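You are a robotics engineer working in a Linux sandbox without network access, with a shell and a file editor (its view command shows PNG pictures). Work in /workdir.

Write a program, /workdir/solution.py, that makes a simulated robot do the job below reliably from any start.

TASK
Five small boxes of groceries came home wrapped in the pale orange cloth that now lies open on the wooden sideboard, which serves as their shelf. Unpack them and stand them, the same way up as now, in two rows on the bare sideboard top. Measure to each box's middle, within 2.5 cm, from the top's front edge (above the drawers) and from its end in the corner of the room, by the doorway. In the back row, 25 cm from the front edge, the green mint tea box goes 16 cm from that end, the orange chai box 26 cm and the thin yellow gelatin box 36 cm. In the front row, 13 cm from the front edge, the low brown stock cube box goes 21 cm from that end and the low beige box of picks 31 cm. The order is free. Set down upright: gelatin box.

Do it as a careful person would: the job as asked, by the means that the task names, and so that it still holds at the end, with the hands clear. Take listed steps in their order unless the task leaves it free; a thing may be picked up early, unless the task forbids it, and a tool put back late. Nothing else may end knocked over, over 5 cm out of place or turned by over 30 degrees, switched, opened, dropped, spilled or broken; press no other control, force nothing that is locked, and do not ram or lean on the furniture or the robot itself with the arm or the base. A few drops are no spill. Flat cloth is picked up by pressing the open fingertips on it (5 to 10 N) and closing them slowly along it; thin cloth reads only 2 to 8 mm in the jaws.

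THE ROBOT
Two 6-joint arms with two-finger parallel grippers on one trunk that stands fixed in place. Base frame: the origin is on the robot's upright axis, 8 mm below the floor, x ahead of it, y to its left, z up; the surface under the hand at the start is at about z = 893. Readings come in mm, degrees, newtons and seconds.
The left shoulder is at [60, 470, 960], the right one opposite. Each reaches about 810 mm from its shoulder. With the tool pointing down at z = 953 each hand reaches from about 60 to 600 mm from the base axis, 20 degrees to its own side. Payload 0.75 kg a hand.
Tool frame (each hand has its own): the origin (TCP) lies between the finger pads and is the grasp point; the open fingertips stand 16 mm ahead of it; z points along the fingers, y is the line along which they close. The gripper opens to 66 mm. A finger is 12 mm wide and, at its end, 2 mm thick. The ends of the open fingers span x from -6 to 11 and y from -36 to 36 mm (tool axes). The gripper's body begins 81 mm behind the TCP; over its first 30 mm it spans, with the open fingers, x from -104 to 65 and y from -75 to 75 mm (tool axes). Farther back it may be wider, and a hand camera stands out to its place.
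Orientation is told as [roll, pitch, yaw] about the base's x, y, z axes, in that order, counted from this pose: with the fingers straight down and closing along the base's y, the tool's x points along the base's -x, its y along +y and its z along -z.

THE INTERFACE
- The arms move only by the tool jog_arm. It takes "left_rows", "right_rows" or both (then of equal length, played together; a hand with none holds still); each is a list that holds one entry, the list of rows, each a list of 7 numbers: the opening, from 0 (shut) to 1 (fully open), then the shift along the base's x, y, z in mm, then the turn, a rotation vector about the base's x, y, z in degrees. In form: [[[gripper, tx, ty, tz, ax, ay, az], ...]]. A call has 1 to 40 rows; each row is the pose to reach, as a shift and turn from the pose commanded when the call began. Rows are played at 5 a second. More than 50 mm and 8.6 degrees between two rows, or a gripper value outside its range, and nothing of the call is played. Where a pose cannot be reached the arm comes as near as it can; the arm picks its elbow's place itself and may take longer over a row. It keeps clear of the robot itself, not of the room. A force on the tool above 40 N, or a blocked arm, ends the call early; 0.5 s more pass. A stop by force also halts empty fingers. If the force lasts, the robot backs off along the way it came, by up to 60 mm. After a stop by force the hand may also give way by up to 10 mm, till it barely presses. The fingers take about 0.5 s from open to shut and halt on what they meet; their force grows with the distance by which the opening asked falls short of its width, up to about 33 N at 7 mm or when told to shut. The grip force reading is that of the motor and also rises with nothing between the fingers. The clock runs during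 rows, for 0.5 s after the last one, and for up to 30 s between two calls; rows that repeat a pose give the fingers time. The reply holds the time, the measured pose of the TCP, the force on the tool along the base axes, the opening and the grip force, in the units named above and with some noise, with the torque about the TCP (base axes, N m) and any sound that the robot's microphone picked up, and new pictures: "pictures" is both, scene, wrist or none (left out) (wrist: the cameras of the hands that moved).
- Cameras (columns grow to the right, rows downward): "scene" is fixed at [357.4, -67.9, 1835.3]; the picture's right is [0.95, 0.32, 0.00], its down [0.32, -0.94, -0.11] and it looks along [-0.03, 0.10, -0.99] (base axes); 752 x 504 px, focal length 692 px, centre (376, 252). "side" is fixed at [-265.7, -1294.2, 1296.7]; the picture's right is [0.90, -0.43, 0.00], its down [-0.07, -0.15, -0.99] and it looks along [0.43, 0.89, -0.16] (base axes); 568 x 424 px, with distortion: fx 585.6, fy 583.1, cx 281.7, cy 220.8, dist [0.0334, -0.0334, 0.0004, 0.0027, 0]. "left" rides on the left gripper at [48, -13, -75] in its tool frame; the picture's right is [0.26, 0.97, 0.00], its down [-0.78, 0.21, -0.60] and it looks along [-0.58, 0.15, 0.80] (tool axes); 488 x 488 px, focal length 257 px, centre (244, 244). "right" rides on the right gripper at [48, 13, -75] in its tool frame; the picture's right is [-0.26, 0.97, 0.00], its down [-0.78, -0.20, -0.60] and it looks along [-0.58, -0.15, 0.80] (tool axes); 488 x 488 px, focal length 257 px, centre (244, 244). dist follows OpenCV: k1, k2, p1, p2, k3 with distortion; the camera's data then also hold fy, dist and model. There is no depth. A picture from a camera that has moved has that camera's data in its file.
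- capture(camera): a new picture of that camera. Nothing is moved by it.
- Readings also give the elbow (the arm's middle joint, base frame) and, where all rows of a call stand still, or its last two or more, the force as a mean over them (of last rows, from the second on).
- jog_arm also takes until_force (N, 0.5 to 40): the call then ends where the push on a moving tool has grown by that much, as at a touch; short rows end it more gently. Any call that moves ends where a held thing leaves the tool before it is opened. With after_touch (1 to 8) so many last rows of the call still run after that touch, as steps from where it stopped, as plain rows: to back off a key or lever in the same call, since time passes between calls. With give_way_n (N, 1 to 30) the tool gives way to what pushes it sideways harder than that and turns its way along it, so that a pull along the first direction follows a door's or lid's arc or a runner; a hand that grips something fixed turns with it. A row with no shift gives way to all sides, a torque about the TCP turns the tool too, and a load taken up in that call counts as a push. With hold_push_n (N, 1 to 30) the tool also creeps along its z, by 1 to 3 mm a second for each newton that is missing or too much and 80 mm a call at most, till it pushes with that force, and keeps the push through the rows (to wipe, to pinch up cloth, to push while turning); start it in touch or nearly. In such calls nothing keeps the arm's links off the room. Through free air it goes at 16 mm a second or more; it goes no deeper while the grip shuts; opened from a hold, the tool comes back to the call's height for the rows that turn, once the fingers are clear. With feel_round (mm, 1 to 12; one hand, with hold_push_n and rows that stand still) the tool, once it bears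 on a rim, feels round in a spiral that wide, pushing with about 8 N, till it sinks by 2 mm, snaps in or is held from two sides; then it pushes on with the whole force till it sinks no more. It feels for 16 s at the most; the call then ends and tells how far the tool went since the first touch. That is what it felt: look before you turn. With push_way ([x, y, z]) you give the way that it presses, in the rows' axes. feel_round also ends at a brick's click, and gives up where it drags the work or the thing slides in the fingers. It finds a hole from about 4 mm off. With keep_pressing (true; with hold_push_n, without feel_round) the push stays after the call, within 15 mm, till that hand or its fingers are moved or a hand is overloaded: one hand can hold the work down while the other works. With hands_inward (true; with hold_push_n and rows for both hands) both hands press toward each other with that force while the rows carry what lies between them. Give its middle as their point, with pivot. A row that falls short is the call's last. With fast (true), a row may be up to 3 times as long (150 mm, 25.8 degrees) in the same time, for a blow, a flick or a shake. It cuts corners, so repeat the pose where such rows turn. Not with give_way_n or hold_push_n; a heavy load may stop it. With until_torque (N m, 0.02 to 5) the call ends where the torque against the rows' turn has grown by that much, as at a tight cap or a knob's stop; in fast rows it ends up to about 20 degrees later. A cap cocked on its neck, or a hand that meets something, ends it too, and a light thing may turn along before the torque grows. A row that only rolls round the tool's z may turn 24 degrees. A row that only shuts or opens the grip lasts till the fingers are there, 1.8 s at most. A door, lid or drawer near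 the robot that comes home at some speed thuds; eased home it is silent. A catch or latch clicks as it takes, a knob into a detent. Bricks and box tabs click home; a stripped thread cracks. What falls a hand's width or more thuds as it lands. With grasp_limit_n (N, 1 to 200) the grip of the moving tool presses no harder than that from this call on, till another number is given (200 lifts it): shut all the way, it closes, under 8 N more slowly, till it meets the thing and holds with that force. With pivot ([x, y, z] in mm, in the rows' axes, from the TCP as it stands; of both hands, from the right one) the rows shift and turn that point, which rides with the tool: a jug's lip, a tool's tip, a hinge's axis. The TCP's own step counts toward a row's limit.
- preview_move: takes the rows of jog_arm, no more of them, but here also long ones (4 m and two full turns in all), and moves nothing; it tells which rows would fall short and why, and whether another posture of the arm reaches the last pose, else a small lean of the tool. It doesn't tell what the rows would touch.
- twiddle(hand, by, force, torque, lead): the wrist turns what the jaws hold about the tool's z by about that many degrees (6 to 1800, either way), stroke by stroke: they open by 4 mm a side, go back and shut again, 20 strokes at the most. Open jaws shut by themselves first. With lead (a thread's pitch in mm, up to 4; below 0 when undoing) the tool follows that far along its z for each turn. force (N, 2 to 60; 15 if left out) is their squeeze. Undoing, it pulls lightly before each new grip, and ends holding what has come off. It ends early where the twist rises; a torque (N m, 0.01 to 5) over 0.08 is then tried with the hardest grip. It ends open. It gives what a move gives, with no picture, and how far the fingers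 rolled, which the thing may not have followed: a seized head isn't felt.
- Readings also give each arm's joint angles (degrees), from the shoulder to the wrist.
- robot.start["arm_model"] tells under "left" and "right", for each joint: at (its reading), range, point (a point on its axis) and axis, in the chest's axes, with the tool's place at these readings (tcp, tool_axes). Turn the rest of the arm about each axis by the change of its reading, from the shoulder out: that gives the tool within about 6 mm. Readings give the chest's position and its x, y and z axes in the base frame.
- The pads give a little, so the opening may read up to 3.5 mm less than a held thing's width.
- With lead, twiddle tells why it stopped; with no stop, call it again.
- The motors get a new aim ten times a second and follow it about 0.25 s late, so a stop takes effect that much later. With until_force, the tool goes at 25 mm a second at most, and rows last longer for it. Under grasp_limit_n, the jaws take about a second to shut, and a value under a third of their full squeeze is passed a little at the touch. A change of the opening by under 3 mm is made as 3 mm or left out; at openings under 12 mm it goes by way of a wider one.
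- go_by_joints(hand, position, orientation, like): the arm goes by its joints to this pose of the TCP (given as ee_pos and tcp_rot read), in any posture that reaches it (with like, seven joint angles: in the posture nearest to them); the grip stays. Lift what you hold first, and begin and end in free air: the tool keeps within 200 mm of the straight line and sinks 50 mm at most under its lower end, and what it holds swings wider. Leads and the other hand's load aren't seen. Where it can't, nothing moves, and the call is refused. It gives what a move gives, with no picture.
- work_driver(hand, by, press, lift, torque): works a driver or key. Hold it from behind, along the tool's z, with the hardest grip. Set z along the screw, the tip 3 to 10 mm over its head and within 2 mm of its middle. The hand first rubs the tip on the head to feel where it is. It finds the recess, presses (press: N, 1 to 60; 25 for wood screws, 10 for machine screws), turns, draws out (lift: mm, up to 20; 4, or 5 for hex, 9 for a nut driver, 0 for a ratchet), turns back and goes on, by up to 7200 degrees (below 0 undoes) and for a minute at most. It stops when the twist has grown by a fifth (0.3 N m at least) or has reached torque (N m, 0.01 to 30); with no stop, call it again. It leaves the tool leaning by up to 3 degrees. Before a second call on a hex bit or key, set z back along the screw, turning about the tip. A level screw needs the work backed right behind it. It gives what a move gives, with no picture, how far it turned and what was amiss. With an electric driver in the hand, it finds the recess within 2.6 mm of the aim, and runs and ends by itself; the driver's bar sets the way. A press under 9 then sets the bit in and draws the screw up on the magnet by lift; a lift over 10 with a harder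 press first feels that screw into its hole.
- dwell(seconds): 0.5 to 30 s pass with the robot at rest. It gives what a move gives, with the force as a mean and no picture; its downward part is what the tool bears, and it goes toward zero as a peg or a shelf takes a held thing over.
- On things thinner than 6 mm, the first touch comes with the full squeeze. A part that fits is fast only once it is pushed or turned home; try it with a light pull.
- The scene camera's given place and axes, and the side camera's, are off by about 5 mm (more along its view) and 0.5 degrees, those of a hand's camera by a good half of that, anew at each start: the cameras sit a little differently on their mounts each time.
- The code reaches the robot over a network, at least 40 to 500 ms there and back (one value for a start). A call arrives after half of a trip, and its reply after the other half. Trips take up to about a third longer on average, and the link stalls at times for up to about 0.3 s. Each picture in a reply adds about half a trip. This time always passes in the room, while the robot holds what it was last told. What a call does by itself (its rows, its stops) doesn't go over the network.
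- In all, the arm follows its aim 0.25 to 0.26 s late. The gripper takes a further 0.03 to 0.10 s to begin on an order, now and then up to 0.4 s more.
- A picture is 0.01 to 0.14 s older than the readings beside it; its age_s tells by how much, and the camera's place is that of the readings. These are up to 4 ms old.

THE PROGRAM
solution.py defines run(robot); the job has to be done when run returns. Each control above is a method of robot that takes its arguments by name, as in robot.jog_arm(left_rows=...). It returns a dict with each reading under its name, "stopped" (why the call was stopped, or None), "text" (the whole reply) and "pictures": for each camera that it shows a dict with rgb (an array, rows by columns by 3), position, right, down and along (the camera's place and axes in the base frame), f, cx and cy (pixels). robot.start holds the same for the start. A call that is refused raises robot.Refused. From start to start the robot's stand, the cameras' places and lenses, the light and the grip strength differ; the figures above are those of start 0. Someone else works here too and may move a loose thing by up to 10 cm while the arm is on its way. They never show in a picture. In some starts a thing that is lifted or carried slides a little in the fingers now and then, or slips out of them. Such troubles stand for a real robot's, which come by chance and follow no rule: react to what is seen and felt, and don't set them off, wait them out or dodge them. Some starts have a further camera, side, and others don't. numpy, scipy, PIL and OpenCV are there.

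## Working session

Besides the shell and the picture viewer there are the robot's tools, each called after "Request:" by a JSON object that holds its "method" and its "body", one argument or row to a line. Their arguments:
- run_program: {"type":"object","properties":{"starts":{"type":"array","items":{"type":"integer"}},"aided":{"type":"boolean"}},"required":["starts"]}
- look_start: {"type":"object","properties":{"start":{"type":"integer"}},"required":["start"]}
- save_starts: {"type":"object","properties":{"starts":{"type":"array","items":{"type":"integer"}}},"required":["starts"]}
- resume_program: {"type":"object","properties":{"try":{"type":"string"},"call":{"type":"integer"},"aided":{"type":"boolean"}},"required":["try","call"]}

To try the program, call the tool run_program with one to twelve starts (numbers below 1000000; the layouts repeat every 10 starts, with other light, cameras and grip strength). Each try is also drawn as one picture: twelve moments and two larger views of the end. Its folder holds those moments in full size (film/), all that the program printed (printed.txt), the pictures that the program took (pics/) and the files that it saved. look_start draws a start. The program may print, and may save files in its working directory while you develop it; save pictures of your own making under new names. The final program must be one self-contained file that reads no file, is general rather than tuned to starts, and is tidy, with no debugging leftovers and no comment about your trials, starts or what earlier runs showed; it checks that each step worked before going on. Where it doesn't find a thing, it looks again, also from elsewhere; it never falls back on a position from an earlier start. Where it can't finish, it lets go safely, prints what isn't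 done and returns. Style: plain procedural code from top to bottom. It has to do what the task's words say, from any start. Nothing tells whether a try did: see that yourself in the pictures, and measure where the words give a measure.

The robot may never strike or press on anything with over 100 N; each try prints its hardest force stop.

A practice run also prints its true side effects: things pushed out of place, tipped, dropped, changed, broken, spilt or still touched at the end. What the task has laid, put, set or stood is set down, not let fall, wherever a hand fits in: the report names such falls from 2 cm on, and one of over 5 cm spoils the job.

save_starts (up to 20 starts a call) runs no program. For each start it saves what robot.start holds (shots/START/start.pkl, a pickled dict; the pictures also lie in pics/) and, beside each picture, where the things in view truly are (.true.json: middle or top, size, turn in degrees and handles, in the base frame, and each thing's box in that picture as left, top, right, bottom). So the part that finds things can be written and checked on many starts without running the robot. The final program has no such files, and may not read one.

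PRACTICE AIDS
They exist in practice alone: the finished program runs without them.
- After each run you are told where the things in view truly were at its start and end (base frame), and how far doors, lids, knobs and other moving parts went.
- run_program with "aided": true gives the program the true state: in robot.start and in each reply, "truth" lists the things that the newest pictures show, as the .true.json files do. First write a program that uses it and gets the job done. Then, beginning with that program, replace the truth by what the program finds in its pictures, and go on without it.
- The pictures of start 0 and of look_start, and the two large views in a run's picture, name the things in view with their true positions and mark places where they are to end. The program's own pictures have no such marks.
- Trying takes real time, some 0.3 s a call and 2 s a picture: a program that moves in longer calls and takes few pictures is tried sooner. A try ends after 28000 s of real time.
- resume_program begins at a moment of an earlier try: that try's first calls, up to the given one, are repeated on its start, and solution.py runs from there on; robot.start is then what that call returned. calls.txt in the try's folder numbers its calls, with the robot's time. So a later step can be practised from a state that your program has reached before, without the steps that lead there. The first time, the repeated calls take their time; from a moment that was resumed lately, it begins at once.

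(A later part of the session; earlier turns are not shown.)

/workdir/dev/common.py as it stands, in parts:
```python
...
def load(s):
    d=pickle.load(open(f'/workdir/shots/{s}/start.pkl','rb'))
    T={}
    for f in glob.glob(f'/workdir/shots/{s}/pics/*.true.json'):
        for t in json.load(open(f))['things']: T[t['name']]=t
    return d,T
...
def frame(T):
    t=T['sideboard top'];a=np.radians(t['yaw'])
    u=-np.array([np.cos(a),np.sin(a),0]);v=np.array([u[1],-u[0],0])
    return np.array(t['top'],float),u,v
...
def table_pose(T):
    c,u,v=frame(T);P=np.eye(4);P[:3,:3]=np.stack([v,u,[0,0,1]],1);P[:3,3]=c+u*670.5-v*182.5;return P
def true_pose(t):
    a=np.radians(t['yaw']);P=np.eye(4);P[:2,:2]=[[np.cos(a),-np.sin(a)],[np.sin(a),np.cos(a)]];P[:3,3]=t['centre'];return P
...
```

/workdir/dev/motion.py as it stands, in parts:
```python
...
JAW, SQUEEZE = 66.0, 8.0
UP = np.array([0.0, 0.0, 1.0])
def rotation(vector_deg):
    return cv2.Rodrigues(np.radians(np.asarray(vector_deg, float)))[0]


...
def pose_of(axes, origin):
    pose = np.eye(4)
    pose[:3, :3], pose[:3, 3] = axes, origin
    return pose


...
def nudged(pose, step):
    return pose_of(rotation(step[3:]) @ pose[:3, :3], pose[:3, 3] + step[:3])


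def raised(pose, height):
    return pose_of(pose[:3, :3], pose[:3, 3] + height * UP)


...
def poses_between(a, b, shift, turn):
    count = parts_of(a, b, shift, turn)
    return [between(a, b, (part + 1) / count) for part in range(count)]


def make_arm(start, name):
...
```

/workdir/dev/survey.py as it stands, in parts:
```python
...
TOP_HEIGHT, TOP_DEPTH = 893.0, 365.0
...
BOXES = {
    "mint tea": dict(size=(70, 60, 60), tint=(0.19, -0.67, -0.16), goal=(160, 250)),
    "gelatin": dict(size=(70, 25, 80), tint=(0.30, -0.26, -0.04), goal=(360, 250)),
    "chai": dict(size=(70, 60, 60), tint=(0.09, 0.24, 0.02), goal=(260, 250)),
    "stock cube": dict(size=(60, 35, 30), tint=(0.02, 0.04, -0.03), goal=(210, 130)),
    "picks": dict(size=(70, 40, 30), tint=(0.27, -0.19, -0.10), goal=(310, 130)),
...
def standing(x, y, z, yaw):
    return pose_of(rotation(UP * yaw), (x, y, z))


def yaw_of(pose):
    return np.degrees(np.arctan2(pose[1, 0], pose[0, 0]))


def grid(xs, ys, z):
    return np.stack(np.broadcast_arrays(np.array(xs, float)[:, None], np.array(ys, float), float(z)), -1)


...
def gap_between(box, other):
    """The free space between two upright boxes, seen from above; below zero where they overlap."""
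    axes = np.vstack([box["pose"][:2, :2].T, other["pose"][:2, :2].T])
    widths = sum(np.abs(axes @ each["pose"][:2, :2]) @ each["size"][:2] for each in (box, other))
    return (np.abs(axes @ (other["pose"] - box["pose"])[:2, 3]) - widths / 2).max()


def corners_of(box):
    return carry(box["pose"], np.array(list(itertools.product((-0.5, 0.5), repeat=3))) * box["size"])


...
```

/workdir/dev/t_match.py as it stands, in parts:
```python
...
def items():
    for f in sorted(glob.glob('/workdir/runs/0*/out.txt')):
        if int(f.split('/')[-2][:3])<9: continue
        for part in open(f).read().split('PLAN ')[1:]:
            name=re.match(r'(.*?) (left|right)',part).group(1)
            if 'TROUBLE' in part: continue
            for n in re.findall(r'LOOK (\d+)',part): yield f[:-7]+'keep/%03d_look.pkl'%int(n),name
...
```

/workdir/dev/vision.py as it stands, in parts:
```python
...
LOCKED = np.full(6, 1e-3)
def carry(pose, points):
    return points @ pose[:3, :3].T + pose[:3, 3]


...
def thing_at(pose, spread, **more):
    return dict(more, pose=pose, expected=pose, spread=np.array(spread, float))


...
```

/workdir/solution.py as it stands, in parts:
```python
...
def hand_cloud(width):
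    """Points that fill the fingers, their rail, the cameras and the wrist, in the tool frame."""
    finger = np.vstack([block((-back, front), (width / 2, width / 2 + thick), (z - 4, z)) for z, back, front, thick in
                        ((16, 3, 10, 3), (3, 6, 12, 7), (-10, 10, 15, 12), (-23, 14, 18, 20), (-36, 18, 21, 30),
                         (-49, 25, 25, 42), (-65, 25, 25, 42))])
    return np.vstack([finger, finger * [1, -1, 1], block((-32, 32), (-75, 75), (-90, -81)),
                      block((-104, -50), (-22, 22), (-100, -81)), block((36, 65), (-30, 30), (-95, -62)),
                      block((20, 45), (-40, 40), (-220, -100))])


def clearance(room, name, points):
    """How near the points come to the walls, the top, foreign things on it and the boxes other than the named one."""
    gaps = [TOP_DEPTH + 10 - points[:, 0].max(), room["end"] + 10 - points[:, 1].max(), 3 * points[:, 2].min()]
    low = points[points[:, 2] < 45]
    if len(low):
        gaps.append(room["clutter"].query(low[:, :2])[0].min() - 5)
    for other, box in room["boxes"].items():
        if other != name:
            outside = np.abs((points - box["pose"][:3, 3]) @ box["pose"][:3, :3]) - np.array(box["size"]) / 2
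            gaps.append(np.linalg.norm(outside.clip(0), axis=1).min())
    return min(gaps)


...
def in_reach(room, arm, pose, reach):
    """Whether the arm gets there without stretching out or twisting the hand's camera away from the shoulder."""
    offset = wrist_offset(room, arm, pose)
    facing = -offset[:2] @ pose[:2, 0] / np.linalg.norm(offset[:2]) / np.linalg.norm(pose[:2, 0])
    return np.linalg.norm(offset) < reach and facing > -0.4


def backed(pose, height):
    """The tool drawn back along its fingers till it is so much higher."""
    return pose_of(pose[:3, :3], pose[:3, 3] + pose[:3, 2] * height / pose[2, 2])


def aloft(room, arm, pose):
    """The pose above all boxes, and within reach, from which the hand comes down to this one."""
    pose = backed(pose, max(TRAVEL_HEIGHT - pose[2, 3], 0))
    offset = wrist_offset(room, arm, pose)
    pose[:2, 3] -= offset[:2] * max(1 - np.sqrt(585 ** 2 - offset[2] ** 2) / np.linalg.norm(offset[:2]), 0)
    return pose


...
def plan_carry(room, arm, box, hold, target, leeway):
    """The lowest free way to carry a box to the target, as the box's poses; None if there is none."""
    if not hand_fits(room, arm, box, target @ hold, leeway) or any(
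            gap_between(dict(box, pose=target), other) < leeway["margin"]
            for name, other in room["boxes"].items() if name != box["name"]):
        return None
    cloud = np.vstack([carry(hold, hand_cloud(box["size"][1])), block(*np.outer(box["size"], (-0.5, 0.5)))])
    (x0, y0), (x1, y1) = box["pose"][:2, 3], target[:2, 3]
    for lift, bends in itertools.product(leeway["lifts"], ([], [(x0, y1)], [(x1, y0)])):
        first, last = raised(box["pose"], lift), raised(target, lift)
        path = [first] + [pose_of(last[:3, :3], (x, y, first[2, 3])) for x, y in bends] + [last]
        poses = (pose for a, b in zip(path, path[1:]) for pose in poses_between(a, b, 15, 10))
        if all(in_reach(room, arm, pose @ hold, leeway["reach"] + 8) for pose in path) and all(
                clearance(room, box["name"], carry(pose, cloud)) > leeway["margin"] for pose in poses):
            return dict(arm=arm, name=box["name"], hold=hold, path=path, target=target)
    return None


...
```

View /workdir/v/a.png

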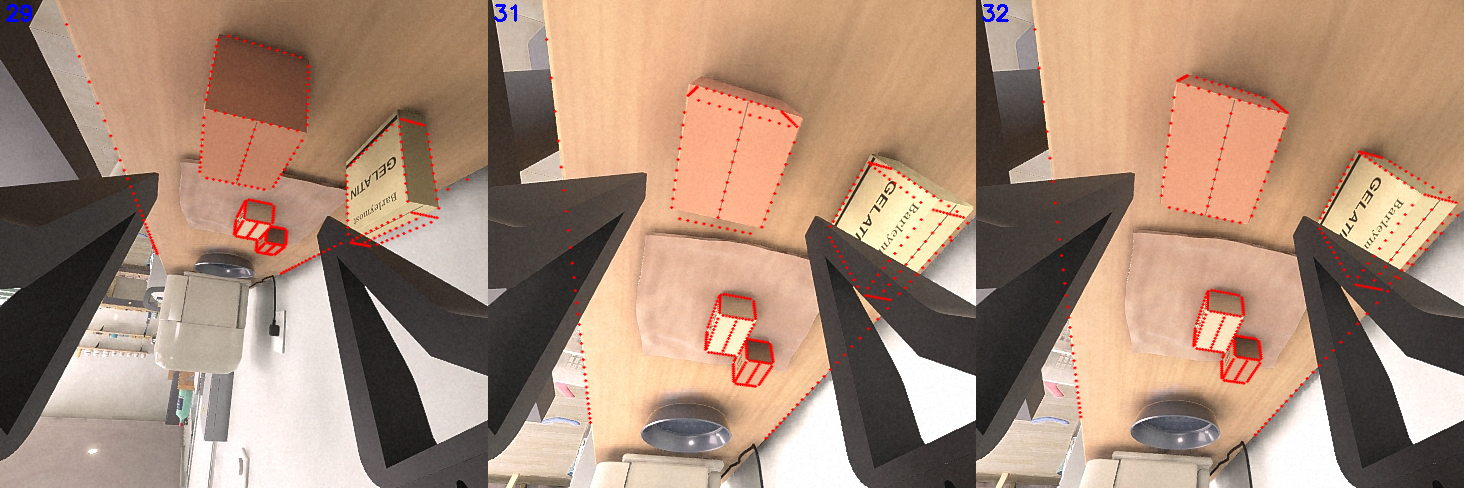

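```bash
cd /workdir/dev; mkdir -p old; cp plan.py job.py survey.py vision.py motion.py old/; cat > plan.py <<'E'
from hand import *

WRIST = 200.0
TRAVEL_HEIGHT = 140.0
# How much room a move keeps, roomy first: clearance, stretch from shoulder to wrist, gap between finger and box and
# heights to carry at; and how a grip may differ from the plain one: slid along the box, higher up, rolled and yawed.
ROOMY = dict(margin=11, reach=575, slack=13, lifts=(25, 52), grips=([0], [0], [0], [0]))
CLOSE = dict(margin=6, reach=590, slack=9, lifts=(25, 52, 80), grips=([0, 16, -16], [0], [0], [0]))
TIGHT = dict(margin=2, reach=600, slack=5, lifts=(25, 52, 80, 105), grips=([0, 18, -18], [0, 6], [0], [0]))
ASKEW = dict(TIGHT, grips=([0, 18, -18], [3], [0, 10, -10, 20, -20], [0, 10, -10, 20, -20]))


def block(xs, ys, zs, spacing=13):
    spans = [np.linspace(low, high, int((high - low) / spacing) + 2) for low, high in (xs, ys, zs)]
    return np.stack(np.meshgrid(*spans), -1).reshape(-1, 3)


@functools.lru_cache
def box_cloud(size, spacing):
    return block(*np.outer(size, (-0.5, 0.5)), spacing)


@functools.lru_cache
def hand_cloud(width):
    """Points that fill the fingers, their rail, the cameras and the wrist, in the tool frame."""
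    finger = np.vstack([block((-back, front), (width / 2, width / 2 + thick), (z - 4, z)) for z, back, front, thick in
                        ((16, 3, 10, 3), (3, 6, 12, 7), (-10, 10, 15, 12), (-23, 14, 18, 20), (-36, 18, 21, 30),
                         (-49, 25, 25, 42), (-65, 25, 25, 42))])
    return np.vstack([finger, finger * [1, -1, 1], block((-32, 32), (-75, 75), (-90, -81)),
                      block((-104, -50), (-22, 22), (-100, -81)), block((36, 65), (-30, 30), (-95, -62)),
                      block((20, 45), (-40, 40), (-220, -100))])


def clearance(room, name, points):
    """How near the points come to the walls, the top, foreign things on it and the boxes other than the named one."""
    gaps = [TOP_DEPTH + 10 - points[:, 0].max(), room["end"] + 10 - points[:, 1].max(), 3 * points[:, 2].min()]
    points = points[points[:, 2] < 100]
    gaps.append(room["clutter"].query(points[points[:, 2] < 45, :2], distance_upper_bound=25)[0].min(initial=99) - 5)
    for other, box in room["boxes"].items():
        if other != name:
            outside = np.abs((points - box["pose"][:3, 3]) @ box["pose"][:3, :3]) - np.array(box["size"]) / 2
            gaps.append(np.linalg.norm(outside.clip(0), axis=1).min(initial=99))
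    return min(gaps)


def gaps_around(room, box):
    return {name: gap_between(box, other) for name, other in room["boxes"].items() if name != box["name"]}


def wrist_offset(room, arm, pose):
    return pose[:3, 3] - WRIST * pose[:3, 2] - (arm["points"][1] - room["top"][:3, 3]) @ room["top"][:3, :3]


def in_reach(room, arm, pose, reach):
    """Whether the arm gets there without stretching out or twisting the hand's camera away from the shoulder."""
    offset = wrist_offset(room, arm, pose)
    facing = -offset[:2] @ pose[:2, 0] / np.linalg.norm(offset[:2]) / np.linalg.norm(pose[:2, 0])
    return np.linalg.norm(offset) < reach and facing > -0.4


def backed(pose, height):
    """The tool drawn back along its fingers till it is so much higher."""
    return pose_of(pose[:3, :3], pose[:3, 3] + pose[:3, 2] * height / pose[2, 2])


def aloft(room, arm, pose):
    """The pose above all boxes, and within reach, from which the hand comes down to this one."""
    pose = backed(pose, max(TRAVEL_HEIGHT - pose[2, 3], 0))
    offset = wrist_offset(room, arm, pose)
    pose[:2, 3] -= offset[:2] * max(1 - np.sqrt(585 ** 2 - offset[2] ** 2) / np.linalg.norm(offset[:2]), 0)
    return pose


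def grips_on(room, arms, box, leeway):
    """Ways to take a box by its broad faces, plain ones first; the hold is the tool's pose in the box's frame."""
    height = box["size"][2]
    variants = sorted(itertools.product(*leeway["grips"]), key=lambda variant: np.abs(variant) @ [1, 3, 3, 3])
    for (slide, rise, roll, yaw), lean, arm, side in itertools.product(variants, range(0, 46, 5), arms, (0, 180)):
        axes = rotation(UP * (side + yaw)) @ rotation([roll, 0, 0]) @ rotation([0, lean, 0]) @ np.diag([1, -1, -1])
        hold = pose_of(axes, (slide, 0, max(height - 15, 27) + rise - height / 2))
        if in_reach(room, arm, box["pose"] @ hold, leeway["reach"]):
            x, y, z = carry(np.linalg.inv(hold), box_cloud(box["size"], 4)).T
            between_pads = y[(z < 16) & (np.abs(x - 3) < 10 - 0.25 * z)]
            hold[:3, 3] += axes[:, 1] * (between_pads.max() + between_pads.min()) / 2
            span = round(np.ptp(between_pads))
            grip = dict(arm=arm, name=box["name"], hold=hold, span=span, opening=min(JAW, span + 2 * leeway["slack"]))
            if span <= max(box["size"][1], JAW - 10) and hand_fits(room, grip, box["pose"], leeway):
                yield grip


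def hand_fits(room, grip, place, leeway):
    pose = place @ grip["hold"]
    return in_reach(room, grip["arm"], pose, leeway["reach"]) and all(
        clearance(room, grip["name"], carry(backed(pose, height), hand_cloud(grip["opening"]))) > leeway["margin"]
        for height in (0, 20, 45, 70))


def plan_carry(room, grip, box, target, leeway):
    """The lowest free way to carry a box to the target, as the box's poses; None if there is none."""
    if not hand_fits(room, grip, target, leeway):
        return None
    cloud = np.vstack([carry(grip["hold"], hand_cloud(grip["span"])), box_cloud(box["size"], 13)])
    (x0, y0), (x1, y1) = box["pose"][:2, 3], target[:2, 3]
    ends = [(pose[:2, 3], clearance(room, box["name"], carry(raised(pose, 15), cloud)) - 1) for pose in (box["pose"], target)]
    for lift, bends in itertools.product(leeway["lifts"], ([], [(x0, y1)], [(x1, y0)], [(x0, y0 - 20), (x1, y0 - 20)])):
        first, last = raised(box["pose"], lift), raised(target, lift)
        path = [first] + [pose_of(last[:3, :3], (x, y, first[2, 3])) for x, y in bends] + [last]
        poses = (pose for a, b in zip(path, path[1:]) for pose in poses_between(a, b, 15, 10))
        if all(in_reach(room, grip["arm"], pose @ grip["hold"], leeway["reach"] + 8) for pose in path) and all(
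                clearance(room, box["name"], carry(pose, cloud)) > leeway["margin"] for pose in poses):
            return dict(grip, path=path, target=target)
    return None


def goal_of(room, box):
    from_end, from_front = box["goal"]
    return standing(from_front, room["end"] - from_end, box["size"][2] / 2, 90 if yaw_of(box["pose"]) > 0 else -90)


def plan_direct(room, arms, box, leeway):
    goal = goal_of(room, box)
    if min(gaps_around(room, dict(box, pose=goal)).values(), default=99) < leeway["margin"]:
        return None
    return next(filter(None, (plan_carry(room, grip, box, goal, leeway) for grip in grips_on(room, arms, box, leeway))), None)


def resting_spots(room, arms, box):
    """Free places to stand a box for a while, clear of the cloth's rim; handy ones on the bare top come first."""
    spots = []
    for x, y in itertools.product(range(80, 260, 20), range(-120, int(room["end"]) - 90, 20)):
        spot = dict(box, pose=pose_of(goal_of(room, box)[:3, :3], (x, y, box["size"][2] / 2)))
        ground = carry(spot["pose"], box_cloud(box["size"], 13))[:, :2]
        on_cloth, on_wood = (room[kind].query(ground)[0].min() < 10 for kind in ("cloth", "bare"))
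        gap = min([50, *gaps_around(room, spot).values()])
        if gap > 15 and not (on_cloth and on_wood) and np.linalg.norm(box["pose"][:2, 3] - [x, y]) > 25:
            stretch = max(np.linalg.norm(wrist_offset(room, arm, spot["pose"])[:2]) for arm in arms)
            spots.append((stretch + 60 * on_cloth - 3 * gap, dict(spot, pose=raised(spot["pose"], 5 * on_cloth))))
    return [spot for _, spot in sorted(spots, key=lambda entry: entry[0])]


def plan_relay(room, arms, box, leeway):
    """A move to a spot from which the box can then be taken to its goal with another grip."""
    grips = list(itertools.islice(grips_on(room, arms, box, leeway), 30))
    onward = dict(ROOMY, reach=565, margin=13) if leeway is ROOMY else dict(CLOSE, reach=580, margin=8)
    for spot in resting_spots(room, arms, box) if grips else []:
        if plan_direct(room, arms, spot, onward):
            for plan in filter(None, (plan_carry(room, grip, box, spot["pose"], leeway) for grip in grips)):
                return plan
    return None


def plan_box(room, arms, names):
    stages = [(plan_direct, ROOMY), (plan_relay, ROOMY), (plan_direct, CLOSE), (plan_relay, CLOSE), (plan_direct, TIGHT),
              (plan_relay, TIGHT), (plan_relay, ASKEW)]
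    for (planner, leeway), name in itertools.product(stages, names):
        plan = planner(room, arms, room["boxes"][name], leeway)
        if plan:
            plan["stage"] = planner.__name__[5] + str([ROOMY, CLOSE, TIGHT, ASKEW].index(leeway))  #dev
            return plan
    return None
E
cat > t_plan.py <<'E'
import sys
from common import *
from plan import *
import time
FULL={'mint tea':'mint tea box','chai':'chai box','gelatin':'gelatin box','stock cube':'stock cubes box','picks':'picks box'}
def world(s):
    d,T=load(s);arms=[make_arm(d,h) for h in('left','right')]
    TP=table_pose(T);end=(TP[:3,3]@TP[:3,1]);top=TP@standing(0,-end,0,0);I=np.linalg.inv(top)
    room=dict(top=top,end=end,boxes={k:thing_at(I@true_pose(T[FULL[k]]),LOCKED,name=k,**BOXES[k]) for k in BOXES},aside=[],failures=dict.fromkeys(BOXES,0))
    g=grid(range(25,340,8),range(-600,int(end)-20,8),0).reshape(-1,3)[:,:2]
    room['clutter']=spatial.cKDTree(g[np.linalg.norm(g-carry(I,np.array(T['key dish']['centre']))[:2],axis=1)<88])
    C=np.float32(carry(I,np.array(T['microfibre cloth']['corners']))[:,:2]);ins=np.array([cv2.pointPolygonTest(C,tuple(p),False)>0 for p in g])
    room['cloth'],room['bare']=spatial.cKDTree(g[ins]),spatial.cKDTree(g[~ins])
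    return room,arms
def off(room): return [n for n,b in room['boxes'].items() if np.linalg.norm((b['pose']-goal_of(room,b))[:2,3])>14]
def say(room,pl):
    b=room['boxes'][pl['name']]
    return '%s %s %s%.0f^%.0f%s%s'%(pl['name'][:3],pl.get('stage','ASIDE'),pl['arm']['name'][0].upper(),np.degrees(np.arccos(-pl['hold'][2,2])),pl['path'][-1][2,3]-pl['target'][2,3],'s' if pl['hold'][0,3] else '','' if pl.get('stage','r')[0]=='d' else '(%d,%d)'%(room['end']-pl['target'][1,3],pl['target'][0,3]))
if __name__=='__main__':
  for s in range(10):
    room,arms=world(s);out=[];t0=time.time()
    for i in range(12):
        pl=plan_box(room,arms,off(room))
        if not pl: break
        out.append(say(room,pl));room['boxes'][pl['name']]['pose']=pl['target']
    print(s,' | '.join(out),'%.1fs'%(time.time()-t0))
E
OMP_NUM_THREADS=1 python t_plan.py
```

```text
0 min d0 L5^25 | cha r0 R35^25s(394,80) | cha d0 L10^25 | sto r0 R35^25s(394,80) | sto d0 L0^25 | pic r0 R10^25(494,120) | pic d0 L15^25 | gel d1 L40^25s 2.9s
1 min d0 L0^25 | gel d0 L45^25 | pic d0 L40^25 | cha r0 R25^25s(497,120) | cha d0 L15^52 | sto r0 R25^25s(517,120) | sto d0 L20^52 0.2s
2 min d0 L0^25 | gel d0 L20^25 | cha d0 L25^25 | pic d0 L20^25 | sto r0 R25^25s(560,120) | sto d0 L15^52 0.1s
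3 min d0 L0^25 | gel d0 L40^25 | pic d0 L35^25 | cha r0 R30^25s(509,120) | cha d0 L20^52 | sto r0 R40^25s(529,120) | sto d0 L20^52 0.2s
4 min d0 L0^25 | gel d0 L30^25 | pic d0 L30^25 | cha r0 R30^25s(497,120) | cha d0 L10^52 | sto r0 R35^25s(537,120) | sto d0 L20^52 0.2s
5 min d0 L0^25 | gel d0 L20^25 | cha d0 L25^25 | pic d0 L20^25 | sto r0 R45^25s(563,120) | sto d0 L15^52 0.1s
6 min d0 L0^25 | gel d0 L20^25 | cha d0 L25^25 | pic d0 L20^25 | sto r1 R40^25s(578,120) | sto d0 L20^52 0.1s
7 min d0 L0^25 | gel d0 L10^25 | cha d0 L20^25 | pic d0 L10^25 | sto r0 L45^25(579,120) | sto d0 L15^52 0.1s
8 min d0 L0^25 | gel d0 L15^25 | cha d0 L20^25 | pic d0 L15^25 | sto r0 R30^25s(561,120) | sto d0 L10^52 0.1s
9 min d0 L0^25 | gel d0 L15^25 | cha d0 L25^25 | pic d0 L20^25 | sto r0 R25^25s(537,120) | sto d0 L10^52 0.1s
```

```bash
cd /workdir/dev; python - <<'E'
s=open('plan.py').read()
a=s.index('def hand_fits');
s=s[:a]+'''def hand_fits(room, grip, place, margin):
    return all(clearance(room, grip["name"], carry(backed(place @ grip["hold"], height), hand_cloud(grip["opening"])))
               > margin for height in (0, 20, 45, 70))


def way_is_free(room, name, cloud, path, margin):
    """Whether the load passes everything with room to spare; only near the path's ends may it come as near as margin."""
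    for pose in (pose for a, b in zip(path, path[1:]) for pose in poses_between(a, b, 15, 10)):
        gone = min(np.linalg.norm((pose - end)[:2, 3]) for end in (path[0], path[-1]))
        if clearance(room, name, carry(pose, cloud)) < max(margin, min(ROOMY["margin"], margin + 0.1 * gone)):
            return False
    return True


def plan_carry(room, grip, box, target, leeway):
    """The grip, with the lowest free way to carry the box to the target as the box's poses; None if there is none."""
    arm, hold = grip["arm"], grip["hold"]
    if not (in_reach(room, arm, target @ hold, leeway["reach"])
            and hand_fits(room, grip, target, max(leeway["margin"], CLOSE["margin"]))):
        return None
    cloud = np.vstack([carry(hold, hand_cloud(grip["span"])), box_cloud(box["size"], 13)])
    (x0, y0), (x1, y1) = box["pose"][:2, 3], target[:2, 3]
    routes = ([], [(x0, y1)], [(x1, y0)], [(x0, y0 - 20), (x1, y0 - 20)])
    for lift, bends in itertools.product(leeway["lifts"], routes):
        first, last = raised(box["pose"], lift), raised(target, lift)
        path = [first] + [pose_of(last[:3, :3], (x, y, first[2, 3])) for x, y in bends] + [last]
        if (all(in_reach(room, arm, pose @ hold, min(leeway["reach"] + 8, TIGHT["reach"] + 2)) for pose in path)
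                and way_is_free(room, box["name"], cloud, path, leeway["margin"])):
            return dict(grip, path=path, target=target)
    return None


def goal_of(room, box):
    from_end, from_front = box["goal"]
    return standing(from_front, room["end"] - from_end, box["size"][2] / 2, 90 if yaw_of(box["pose"]) > 0 else -90)


def first_of(plans):
    return next(filter(None, plans), None)


def plan_direct(room, arms, box, leeway):
    goal = goal_of(room, box)
    if min(gaps_around(room, dict(box, pose=goal)).values(), default=99) < 10:
        return None
    return first_of(plan_carry(room, grip, box, goal, leeway) for grip in grips_on(room, arms, box, leeway))


def resting_spots(room, arms, box):
    """Free places to stand a box for a while, clear of the cloth's rim; handy ones on the bare top come first."""
    spots = []
    for x, y in itertools.product(range(80, 260, 20), range(-120, int(room["end"]) - 90, 20)):
        spot = dict(box, pose=pose_of(goal_of(room, box)[:3, :3], (x, y, box["size"][2] / 2)))
        ground = carry(spot["pose"], box_cloud(box["size"], 13))[:, :2]
        on_cloth, on_wood = (room[kind].query(ground)[0].min() < 10 for kind in ("cloth", "bare"))
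        gap = min([50, *gaps_around(room, spot).values()])
        if gap > 15 and not (on_cloth and on_wood) and np.linalg.norm(box["pose"][:2, 3] - [x, y]) > 25:
            stretch = max(np.linalg.norm(wrist_offset(room, arm, spot["pose"])[:2]) for arm in arms)
            spots.append((stretch + 60 * on_cloth - 3 * gap, dict(spot, pose=raised(spot["pose"], 5 * on_cloth))))
    return [spot for _, spot in sorted(spots, key=lambda entry: entry[0])]


def plan_relay(room, arms, box, leeway, making_way_for=None):
    """A move to a spot from which the box can later be taken to its goal with another grip."""
    grips = list(itertools.islice(grips_on(room, arms, box, leeway), 30))
    onward = dict(ROOMY, reach=565, margin=13) if leeway is ROOMY else dict(CLOSE, reach=580, margin=8)
    later = dict(room, boxes={name: other for name, other in room["boxes"].items() if name != making_way_for})
    spots = (spot for spot in (resting_spots(room, arms, box) if grips else [])
             if gaps_around(room, spot).get(making_way_for, 99) > 50 and plan_direct(later, arms, spot, onward))
    return first_of(plan_carry(room, grip, box, spot["pose"], leeway) for spot in spots for grip in grips)


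def plan_toward_goal(room, arms, names):
    return first_of((leeway is not ASKEW and plan_direct(room, arms, room["boxes"][name], leeway))
                    or plan_relay(room, arms, room["boxes"][name], leeway)
                    for leeway in (ROOMY, CLOSE, TIGHT, ASKEW) for name in names)


def plan_making_way(room, arms, box):
    """A move that takes a neighbour away from a box that is hemmed in, or from that box's goal."""
    if not plan_toward_goal(dict(room, boxes={box["name"]: box}), arms, [box["name"]]):
        return None
    here, there = gaps_around(room, box), gaps_around(room, dict(box, pose=goal_of(room, box)))
    neighbours = sorted((min(here[name], there[name] + 35), name) for name in here)
    return first_of(plan_relay(room, arms, room["boxes"][name], leeway, box["name"])
                    for gap, name in neighbours if gap < 50 for leeway in (ROOMY, CLOSE, TIGHT))


def plan_next(room, arms, names, last):
    """The next move for the named boxes. The one moved last is finished first; those set aside wait for the rest."""
    due = [name for name in names if name not in room["aside"]]
    plan = first_of(plan_direct(room, arms, room["boxes"][last], leeway) for leeway in (ROOMY, CLOSE) if last in due)
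    plan = plan or plan_toward_goal(room, arms, due)
    if plan:
        return plan
    plan = first_of(plan_making_way(room, arms, room["boxes"][name]) for name in due)
    if plan:
        room["aside"].append(plan["name"])
    elif room["aside"]:
        room["aside"].clear()
        plan = plan_next(room, arms, names, None)
    return plan
'''
s=s.replace('hand_fits(room, grip, box["pose"], leeway):','hand_fits(room, grip, box["pose"], leeway["margin"]):')
s=s.replace('''opening=min(JAW, span + 2 * leeway["slack"]))\n''','''opening=min(JAW, span + 2 * leeway["slack"]))\n            grip["tag"] = '%s%d m%d%s' % (arm["name"][0].upper(), lean, leeway["margin"], str((slide, rise, roll, yaw)).replace(' ', '') if any((slide, rise, roll, yaw)) else '')  #dev\n''')
open('plan.py','w').write(s)
s=open('t_plan.py').read()
s=s[:s.index('def say')]+'''def say(room,pl):
    d=np.allclose(pl['target'],goal_of(room,room['boxes'][pl['name']]))
    return '%s%s %s^%.0f%s'%('ASIDE ' if pl['name'] in room['aside'] else '',pl['name'][:3],pl['tag'].replace(' m11',''),pl['path'][-1][2,3]-pl['target'][2,3],'' if d else '>(%d,%d)'%(room['end']-pl['target'][1,3],pl['target'][0,3]))
def episode(seed,disturb=True):
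    rng=np.random.default_rng(seed);room,arms=world(seed%10);out=[];t0=time.time();last=None;when=rng.integers(0,7) if disturb else -1;ev=None
    for i in range(20):
        pl=plan_next(room,arms,off(room),last)
        if not pl: break
        last=pl['name'];b=room['boxes'][last]
        if i==when:
            for _ in range(100):
                t=rng.uniform(0,6.28);r=rng.uniform(40,100);p=nudged(b['pose'],np.r_[r*np.cos(t),r*np.sin(t),0,0,0,rng.normal(0,8)]);c=corners_of(dict(b,pose=p))
                if min(gaps_around(room,dict(b,pose=p)).values())>5 and c[:,0].min()>5 and c[:,0].max()<355 and room['clutter'].query(c[:,:2])[0].min()>8: break
            b['pose']=p;ev=(last,room['end']-p[1,3],p[0,3]);out.append('MOVED %s(%d,%d,%d) gap %d'%(last[:3],*ev[1:],yaw_of(p),min(gaps_around(room,b).values())));continue
        out.append(say(room,pl));b['pose']=nudged(pl['target'],rng.normal(0,1,6)*[4,3,0,0,0,1.5]*disturb)
    return seed,not off(room),out,time.time()-t0,ev
if __name__=='__main__':
    if len(sys.argv)<2:
        for s in range(10): print(s,' | '.join(episode(s,False)[2]))
    else:
        from multiprocessing import Pool
        R=Pool().map(episode,range(int(sys.argv[1])),4);pickle.dump(R,open('/tmp/mc.pkl','wb'))
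        print('stuck',sum(not r[1] for r in R),'of',sum(r[4] is not None for r in R),'time max',max(r[3] for r in R),{k:sum(any(k in o for o in r[2]) for r in R) for k in('ASIDE','m6','m2',',3,','^52','^80','^105')})
        for r in R:
            if not r[1]: print(r[0],' | '.join(r[2][[o[0] for o in r[2]].index('M') if r[4] else 0:][:6]),len(r[2]))
'''
open('t_plan.py','w').write(s)
E
export OMP_NUM_THREADS=1; python t_plan.py; time python t_plan.py 300
```

```text
0 min L5^25 | cha R35^25>(394,80) | cha L10^25 | sto R35^25>(394,80) | sto L0^25 | pic R10^25>(494,120) | pic L15^25 | gel L40 m6(16,0,0,0)^25
1 min L0^25 | gel L45^25 | cha L40^25>(397,80) | cha L0^25 | sto R45^25>(397,80) | sto L0^25 | pic R25^25>(517,120) | pic L15^25
2 min L0^25 | gel L20^25 | cha L25^25 | sto R45^25>(400,80) | sto L0^25 | pic L20^25
3 min L0^25 | gel L40^25 | cha L40^25>(389,80) | cha L0^25 | pic L35^25 | sto R40^25>(529,120) | sto L20^52
4 min L0^25 | gel L30^25 | cha L35^25>(397,80) | cha L0^25 | sto R45^25>(397,80) | sto L0^25 | pic L30^25
5 min L0^25 | gel L20^25 | cha L25^25 | pic L20^25 | sto R45^25>(563,120) | sto L15^52
6 min L0^25 | gel L20^25 | cha L25^25 | pic L20^25 | sto R40 m6^25>(578,120) | sto L20^52
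7 min L0^25 | gel L10^25 | cha L20^25 | pic L10^25 | sto L45^25>(579,120) | sto L15^52
8 min L0^25 | gel L15^25 | cha L20^25 | sto R45^25>(401,80) | sto L0^25 | pic L15^25
9 min L0^25 | gel L15^25 | cha L25^25 | sto R40^25>(397,80) | sto L0^25 | pic L20^25
stuck 0 of 274 time max 4.065331697463989 {'ASIDE': 0, 'm6': 97, 'm2': 18, ',3,': 10, '^52': 142, '^80': 1, '^105': 0}
real	1m36.135s
user	3m10.103s
sys	0m0.339s
```

```bash
cd /workdir/dev; export OMP_NUM_THREADS=1; python - <<'E'
import pickle
for r in pickle.load(open('/tmp/mc.pkl','rb')):
    if any(' m2' in o for o in r[2]): print(r[0],[o for o in r[2] if o[0]=='M' or ' m2' in o])
E
cat > /tmp/t.py <<'E'
import sys;sys.path.insert(0,'/workdir/dev')
from t_plan import *
for name,a,b in [('picks',311,188),('picks',290,194),('picks',262,198),('picks',262,190),('picks',360,214),('picks',360,205),('stock cube',210,199),('stock cube',160,199),('gelatin',265,203),('gelatin',265,195),('chai',160,185),('chai',160,178),('chai',360,200),('chai',360,190),('picks',260,305),('gelatin',460,335),('stock cube',600,330)]:
  for s in (1,):
    room,arms=world(s);out=[];last=None;t0=time.time()
    for n,x in room['boxes'].items(): x['pose']=goal_of(room,x)
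    x=room['boxes'][name];x['pose']=standing(b,room['end']-a,x['size'][2]/2,88);g=min(gaps_around(room,x).values())
    for i in range(9):
        pl=plan_next(room,arms,off(room),last)
        if not pl: break
        last=pl['name'];out.append(say(room,pl));room['boxes'][last]['pose']=pl['target']
    print(name,a,b,'gap %d'%g,'STUCK' if off(room) else '',' | '.join(out),'%.1f'%(time.time()-t0))
E
python /tmp/t.py
```

```text
41 ['MOVED sto(559,237,90) gap 18', 'sto R40 m2^52>(397,80)']
42 ['MOVED min(515,120,83) gap 7', 'min L0 m2^25']
68 ['MOVED sto(634,278,97) gap 56', 'sto R40 m2^25>(561,120)']
71 ['MOVED pic(567,269,97) gap 136', 'pic R45 m2(-18,0,0,0)^25>(517,120)']
73 ['MOVED sto(648,309,85) gap 217', 'sto R40 m2(0,3,10,0)^25>(529,120)']
84 ['MOVED sto(616,305,92) gap 86', 'sto R40 m2(0,3,0,-20)^25>(537,120)']
88 ['MOVED sto(604,324,99) gap 102', 'sto L45 m2(0,3,-20,0)^25>(561,120)']
109 ['MOVED sto(558,291,91) gap 73', 'sto L45 m2^25>(537,120)']
124 ['MOVED pic(466,219,86) gap 36', 'pic L20 m2(-18,0,0,0)^25']
139 ['MOVED sto(662,296,92) gap 78', 'sto R30 m2(0,3,0,-10)^25>(537,120)']
191 ['MOVED min(513,122,85) gap 7', 'min L10 m2(0,6,0,0)^25']
195 ['MOVED gel(467,328,108) gap 98', 'gel L45 m2(18,3,0,10)^25>(563,120)']
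213 ['MOVED gel(440,279,82) gap 61', 'gel L40 m2(0,3,0,10)^25>(529,120)']
221 ['MOVED cha(541,123,93) gap 5', 'cha L20 m2(0,6,0,0)^52']
231 ['MOVED gel(397,293,80) gap 84', 'gel L40 m2(0,3,0,20)^25>(517,120)']
255 ['MOVED gel(487,280,72) gap 57', 'gel L25 m2(0,3,-10,0)^25>(563,120)']
276 ['MOVED sto(580,287,91) gap 151', 'sto L45 m2(0,3,-10,0)^25>(578,120)']
298 ['MOVED sto(580,320,83) gap 102', 'sto R40 m2(0,3,10,-10)^25>(561,120)']
picks 311 188 gap 10  pic L5 m2(-18,3,-10,0)^25>(517,120) | pic L15^25 0.5
picks 290 194 gap 4  pic L0 m2(-18,3,-20,-10)^25>(517,120) | pic L15^25 0.5
picks 262 198 gap 0  ASIDE cha L20 m2(0,6,0,0)^52>(517,140) | pic L0^52>(117,80) | pic L0^25 | cha L25^52 0.8
picks 262 190 gap 8  ASIDE cha L20 m2^52>(517,140) | pic L0^52>(117,80) | pic L0^25 | cha L25^52 0.7
picks 360 214 gap 2  ASIDE gel L35^52>(517,120) | pic L5^25 | gel L30^25 0.4
picks 360 205 gap 11  ASIDE gel L35^52>(517,120) | pic L0^25 | gel L30^25 0.4
stock cube 210 199 gap 2  ASIDE min L15^52>(497,120) | sto L0 m6(16,0,0,0)^25 | min L15^52 0.6
stock cube 160 199 gap 2  ASIDE min L20 m2(0,6,0,0)^52>(517,140) | sto L0^25 | min L25^25>(497,120) | min L15^52 0.7
gelatin 265 203 gap 3 STUCK ASIDE min L15^52>(497,120) | ASIDE pic L0 m2(-18,0,0,0)^25>(377,80) | ASIDE sto L20^25>(257,80) | min L15^52 | sto L20^25 | ASIDE min L15^52>(497,120) | ASIDE sto L20^25>(257,80) | ASIDE sto L0^25>(237,100) | ASIDE sto L0^25>(257,80) 21.6
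gelatin 265 195 gap 11  gel L15 m2(0,6,0,0)^25 0.0
chai 160 185 gap 3 STUCK ASIDE sto L0 m6(-16,0,0,0)^25>(397,80) | ASIDE pic L20^52>(517,120) | pic L20^52 | ASIDE pic L20^52>(517,120) | pic L20^52 | ASIDE pic L20^52>(517,120) | pic L20^52 | ASIDE pic L20^52>(517,120) | pic L20^52 7.9
chai 160 178 gap 0 STUCK ASIDE sto L0 m6(-16,0,0,0)^25>(397,80) | ASIDE pic L20^52>(517,120) | pic L20^52 | ASIDE pic L20^52>(517,120) | pic L20^52 | ASIDE pic L20^52>(517,120) | pic L20^52 | ASIDE pic L20^52>(517,120) | pic L20^52 7.4
chai 360 200 gap 6 STUCK ASIDE pic L15 m6^25>(517,120) | pic L15 m6^25 | ASIDE pic L15 m6^25>(517,120) | pic L15 m6^25 | ASIDE pic L15 m6^25>(517,120) | pic L15 m6^25 | ASIDE pic L15 m6^25>(517,120) | pic L15 m6^25 | ASIDE pic L15 m6^25>(517,120) 4.7
chai 360 190 gap 10  ASIDE pic L15 m6^52>(517,120) | ASIDE gel L30 m2^80>(397,80) | cha L0^25 | gel L30^25 | pic L15^25 0.7
picks 260 305 gap 3  ASIDE cha L20 m2(0,6,0,0)^52>(517,140) | pic L0 m2(0,3,-10,0)^52>(397,80) | pic L0^25 | cha L25^52 0.7
gelatin 460 335 gap 129 STUCK  0.3
stock cube 600 330 gap 174  sto R25 m2(0,3,20,-10)^25>(517,120) | sto L20^52 0.2
```

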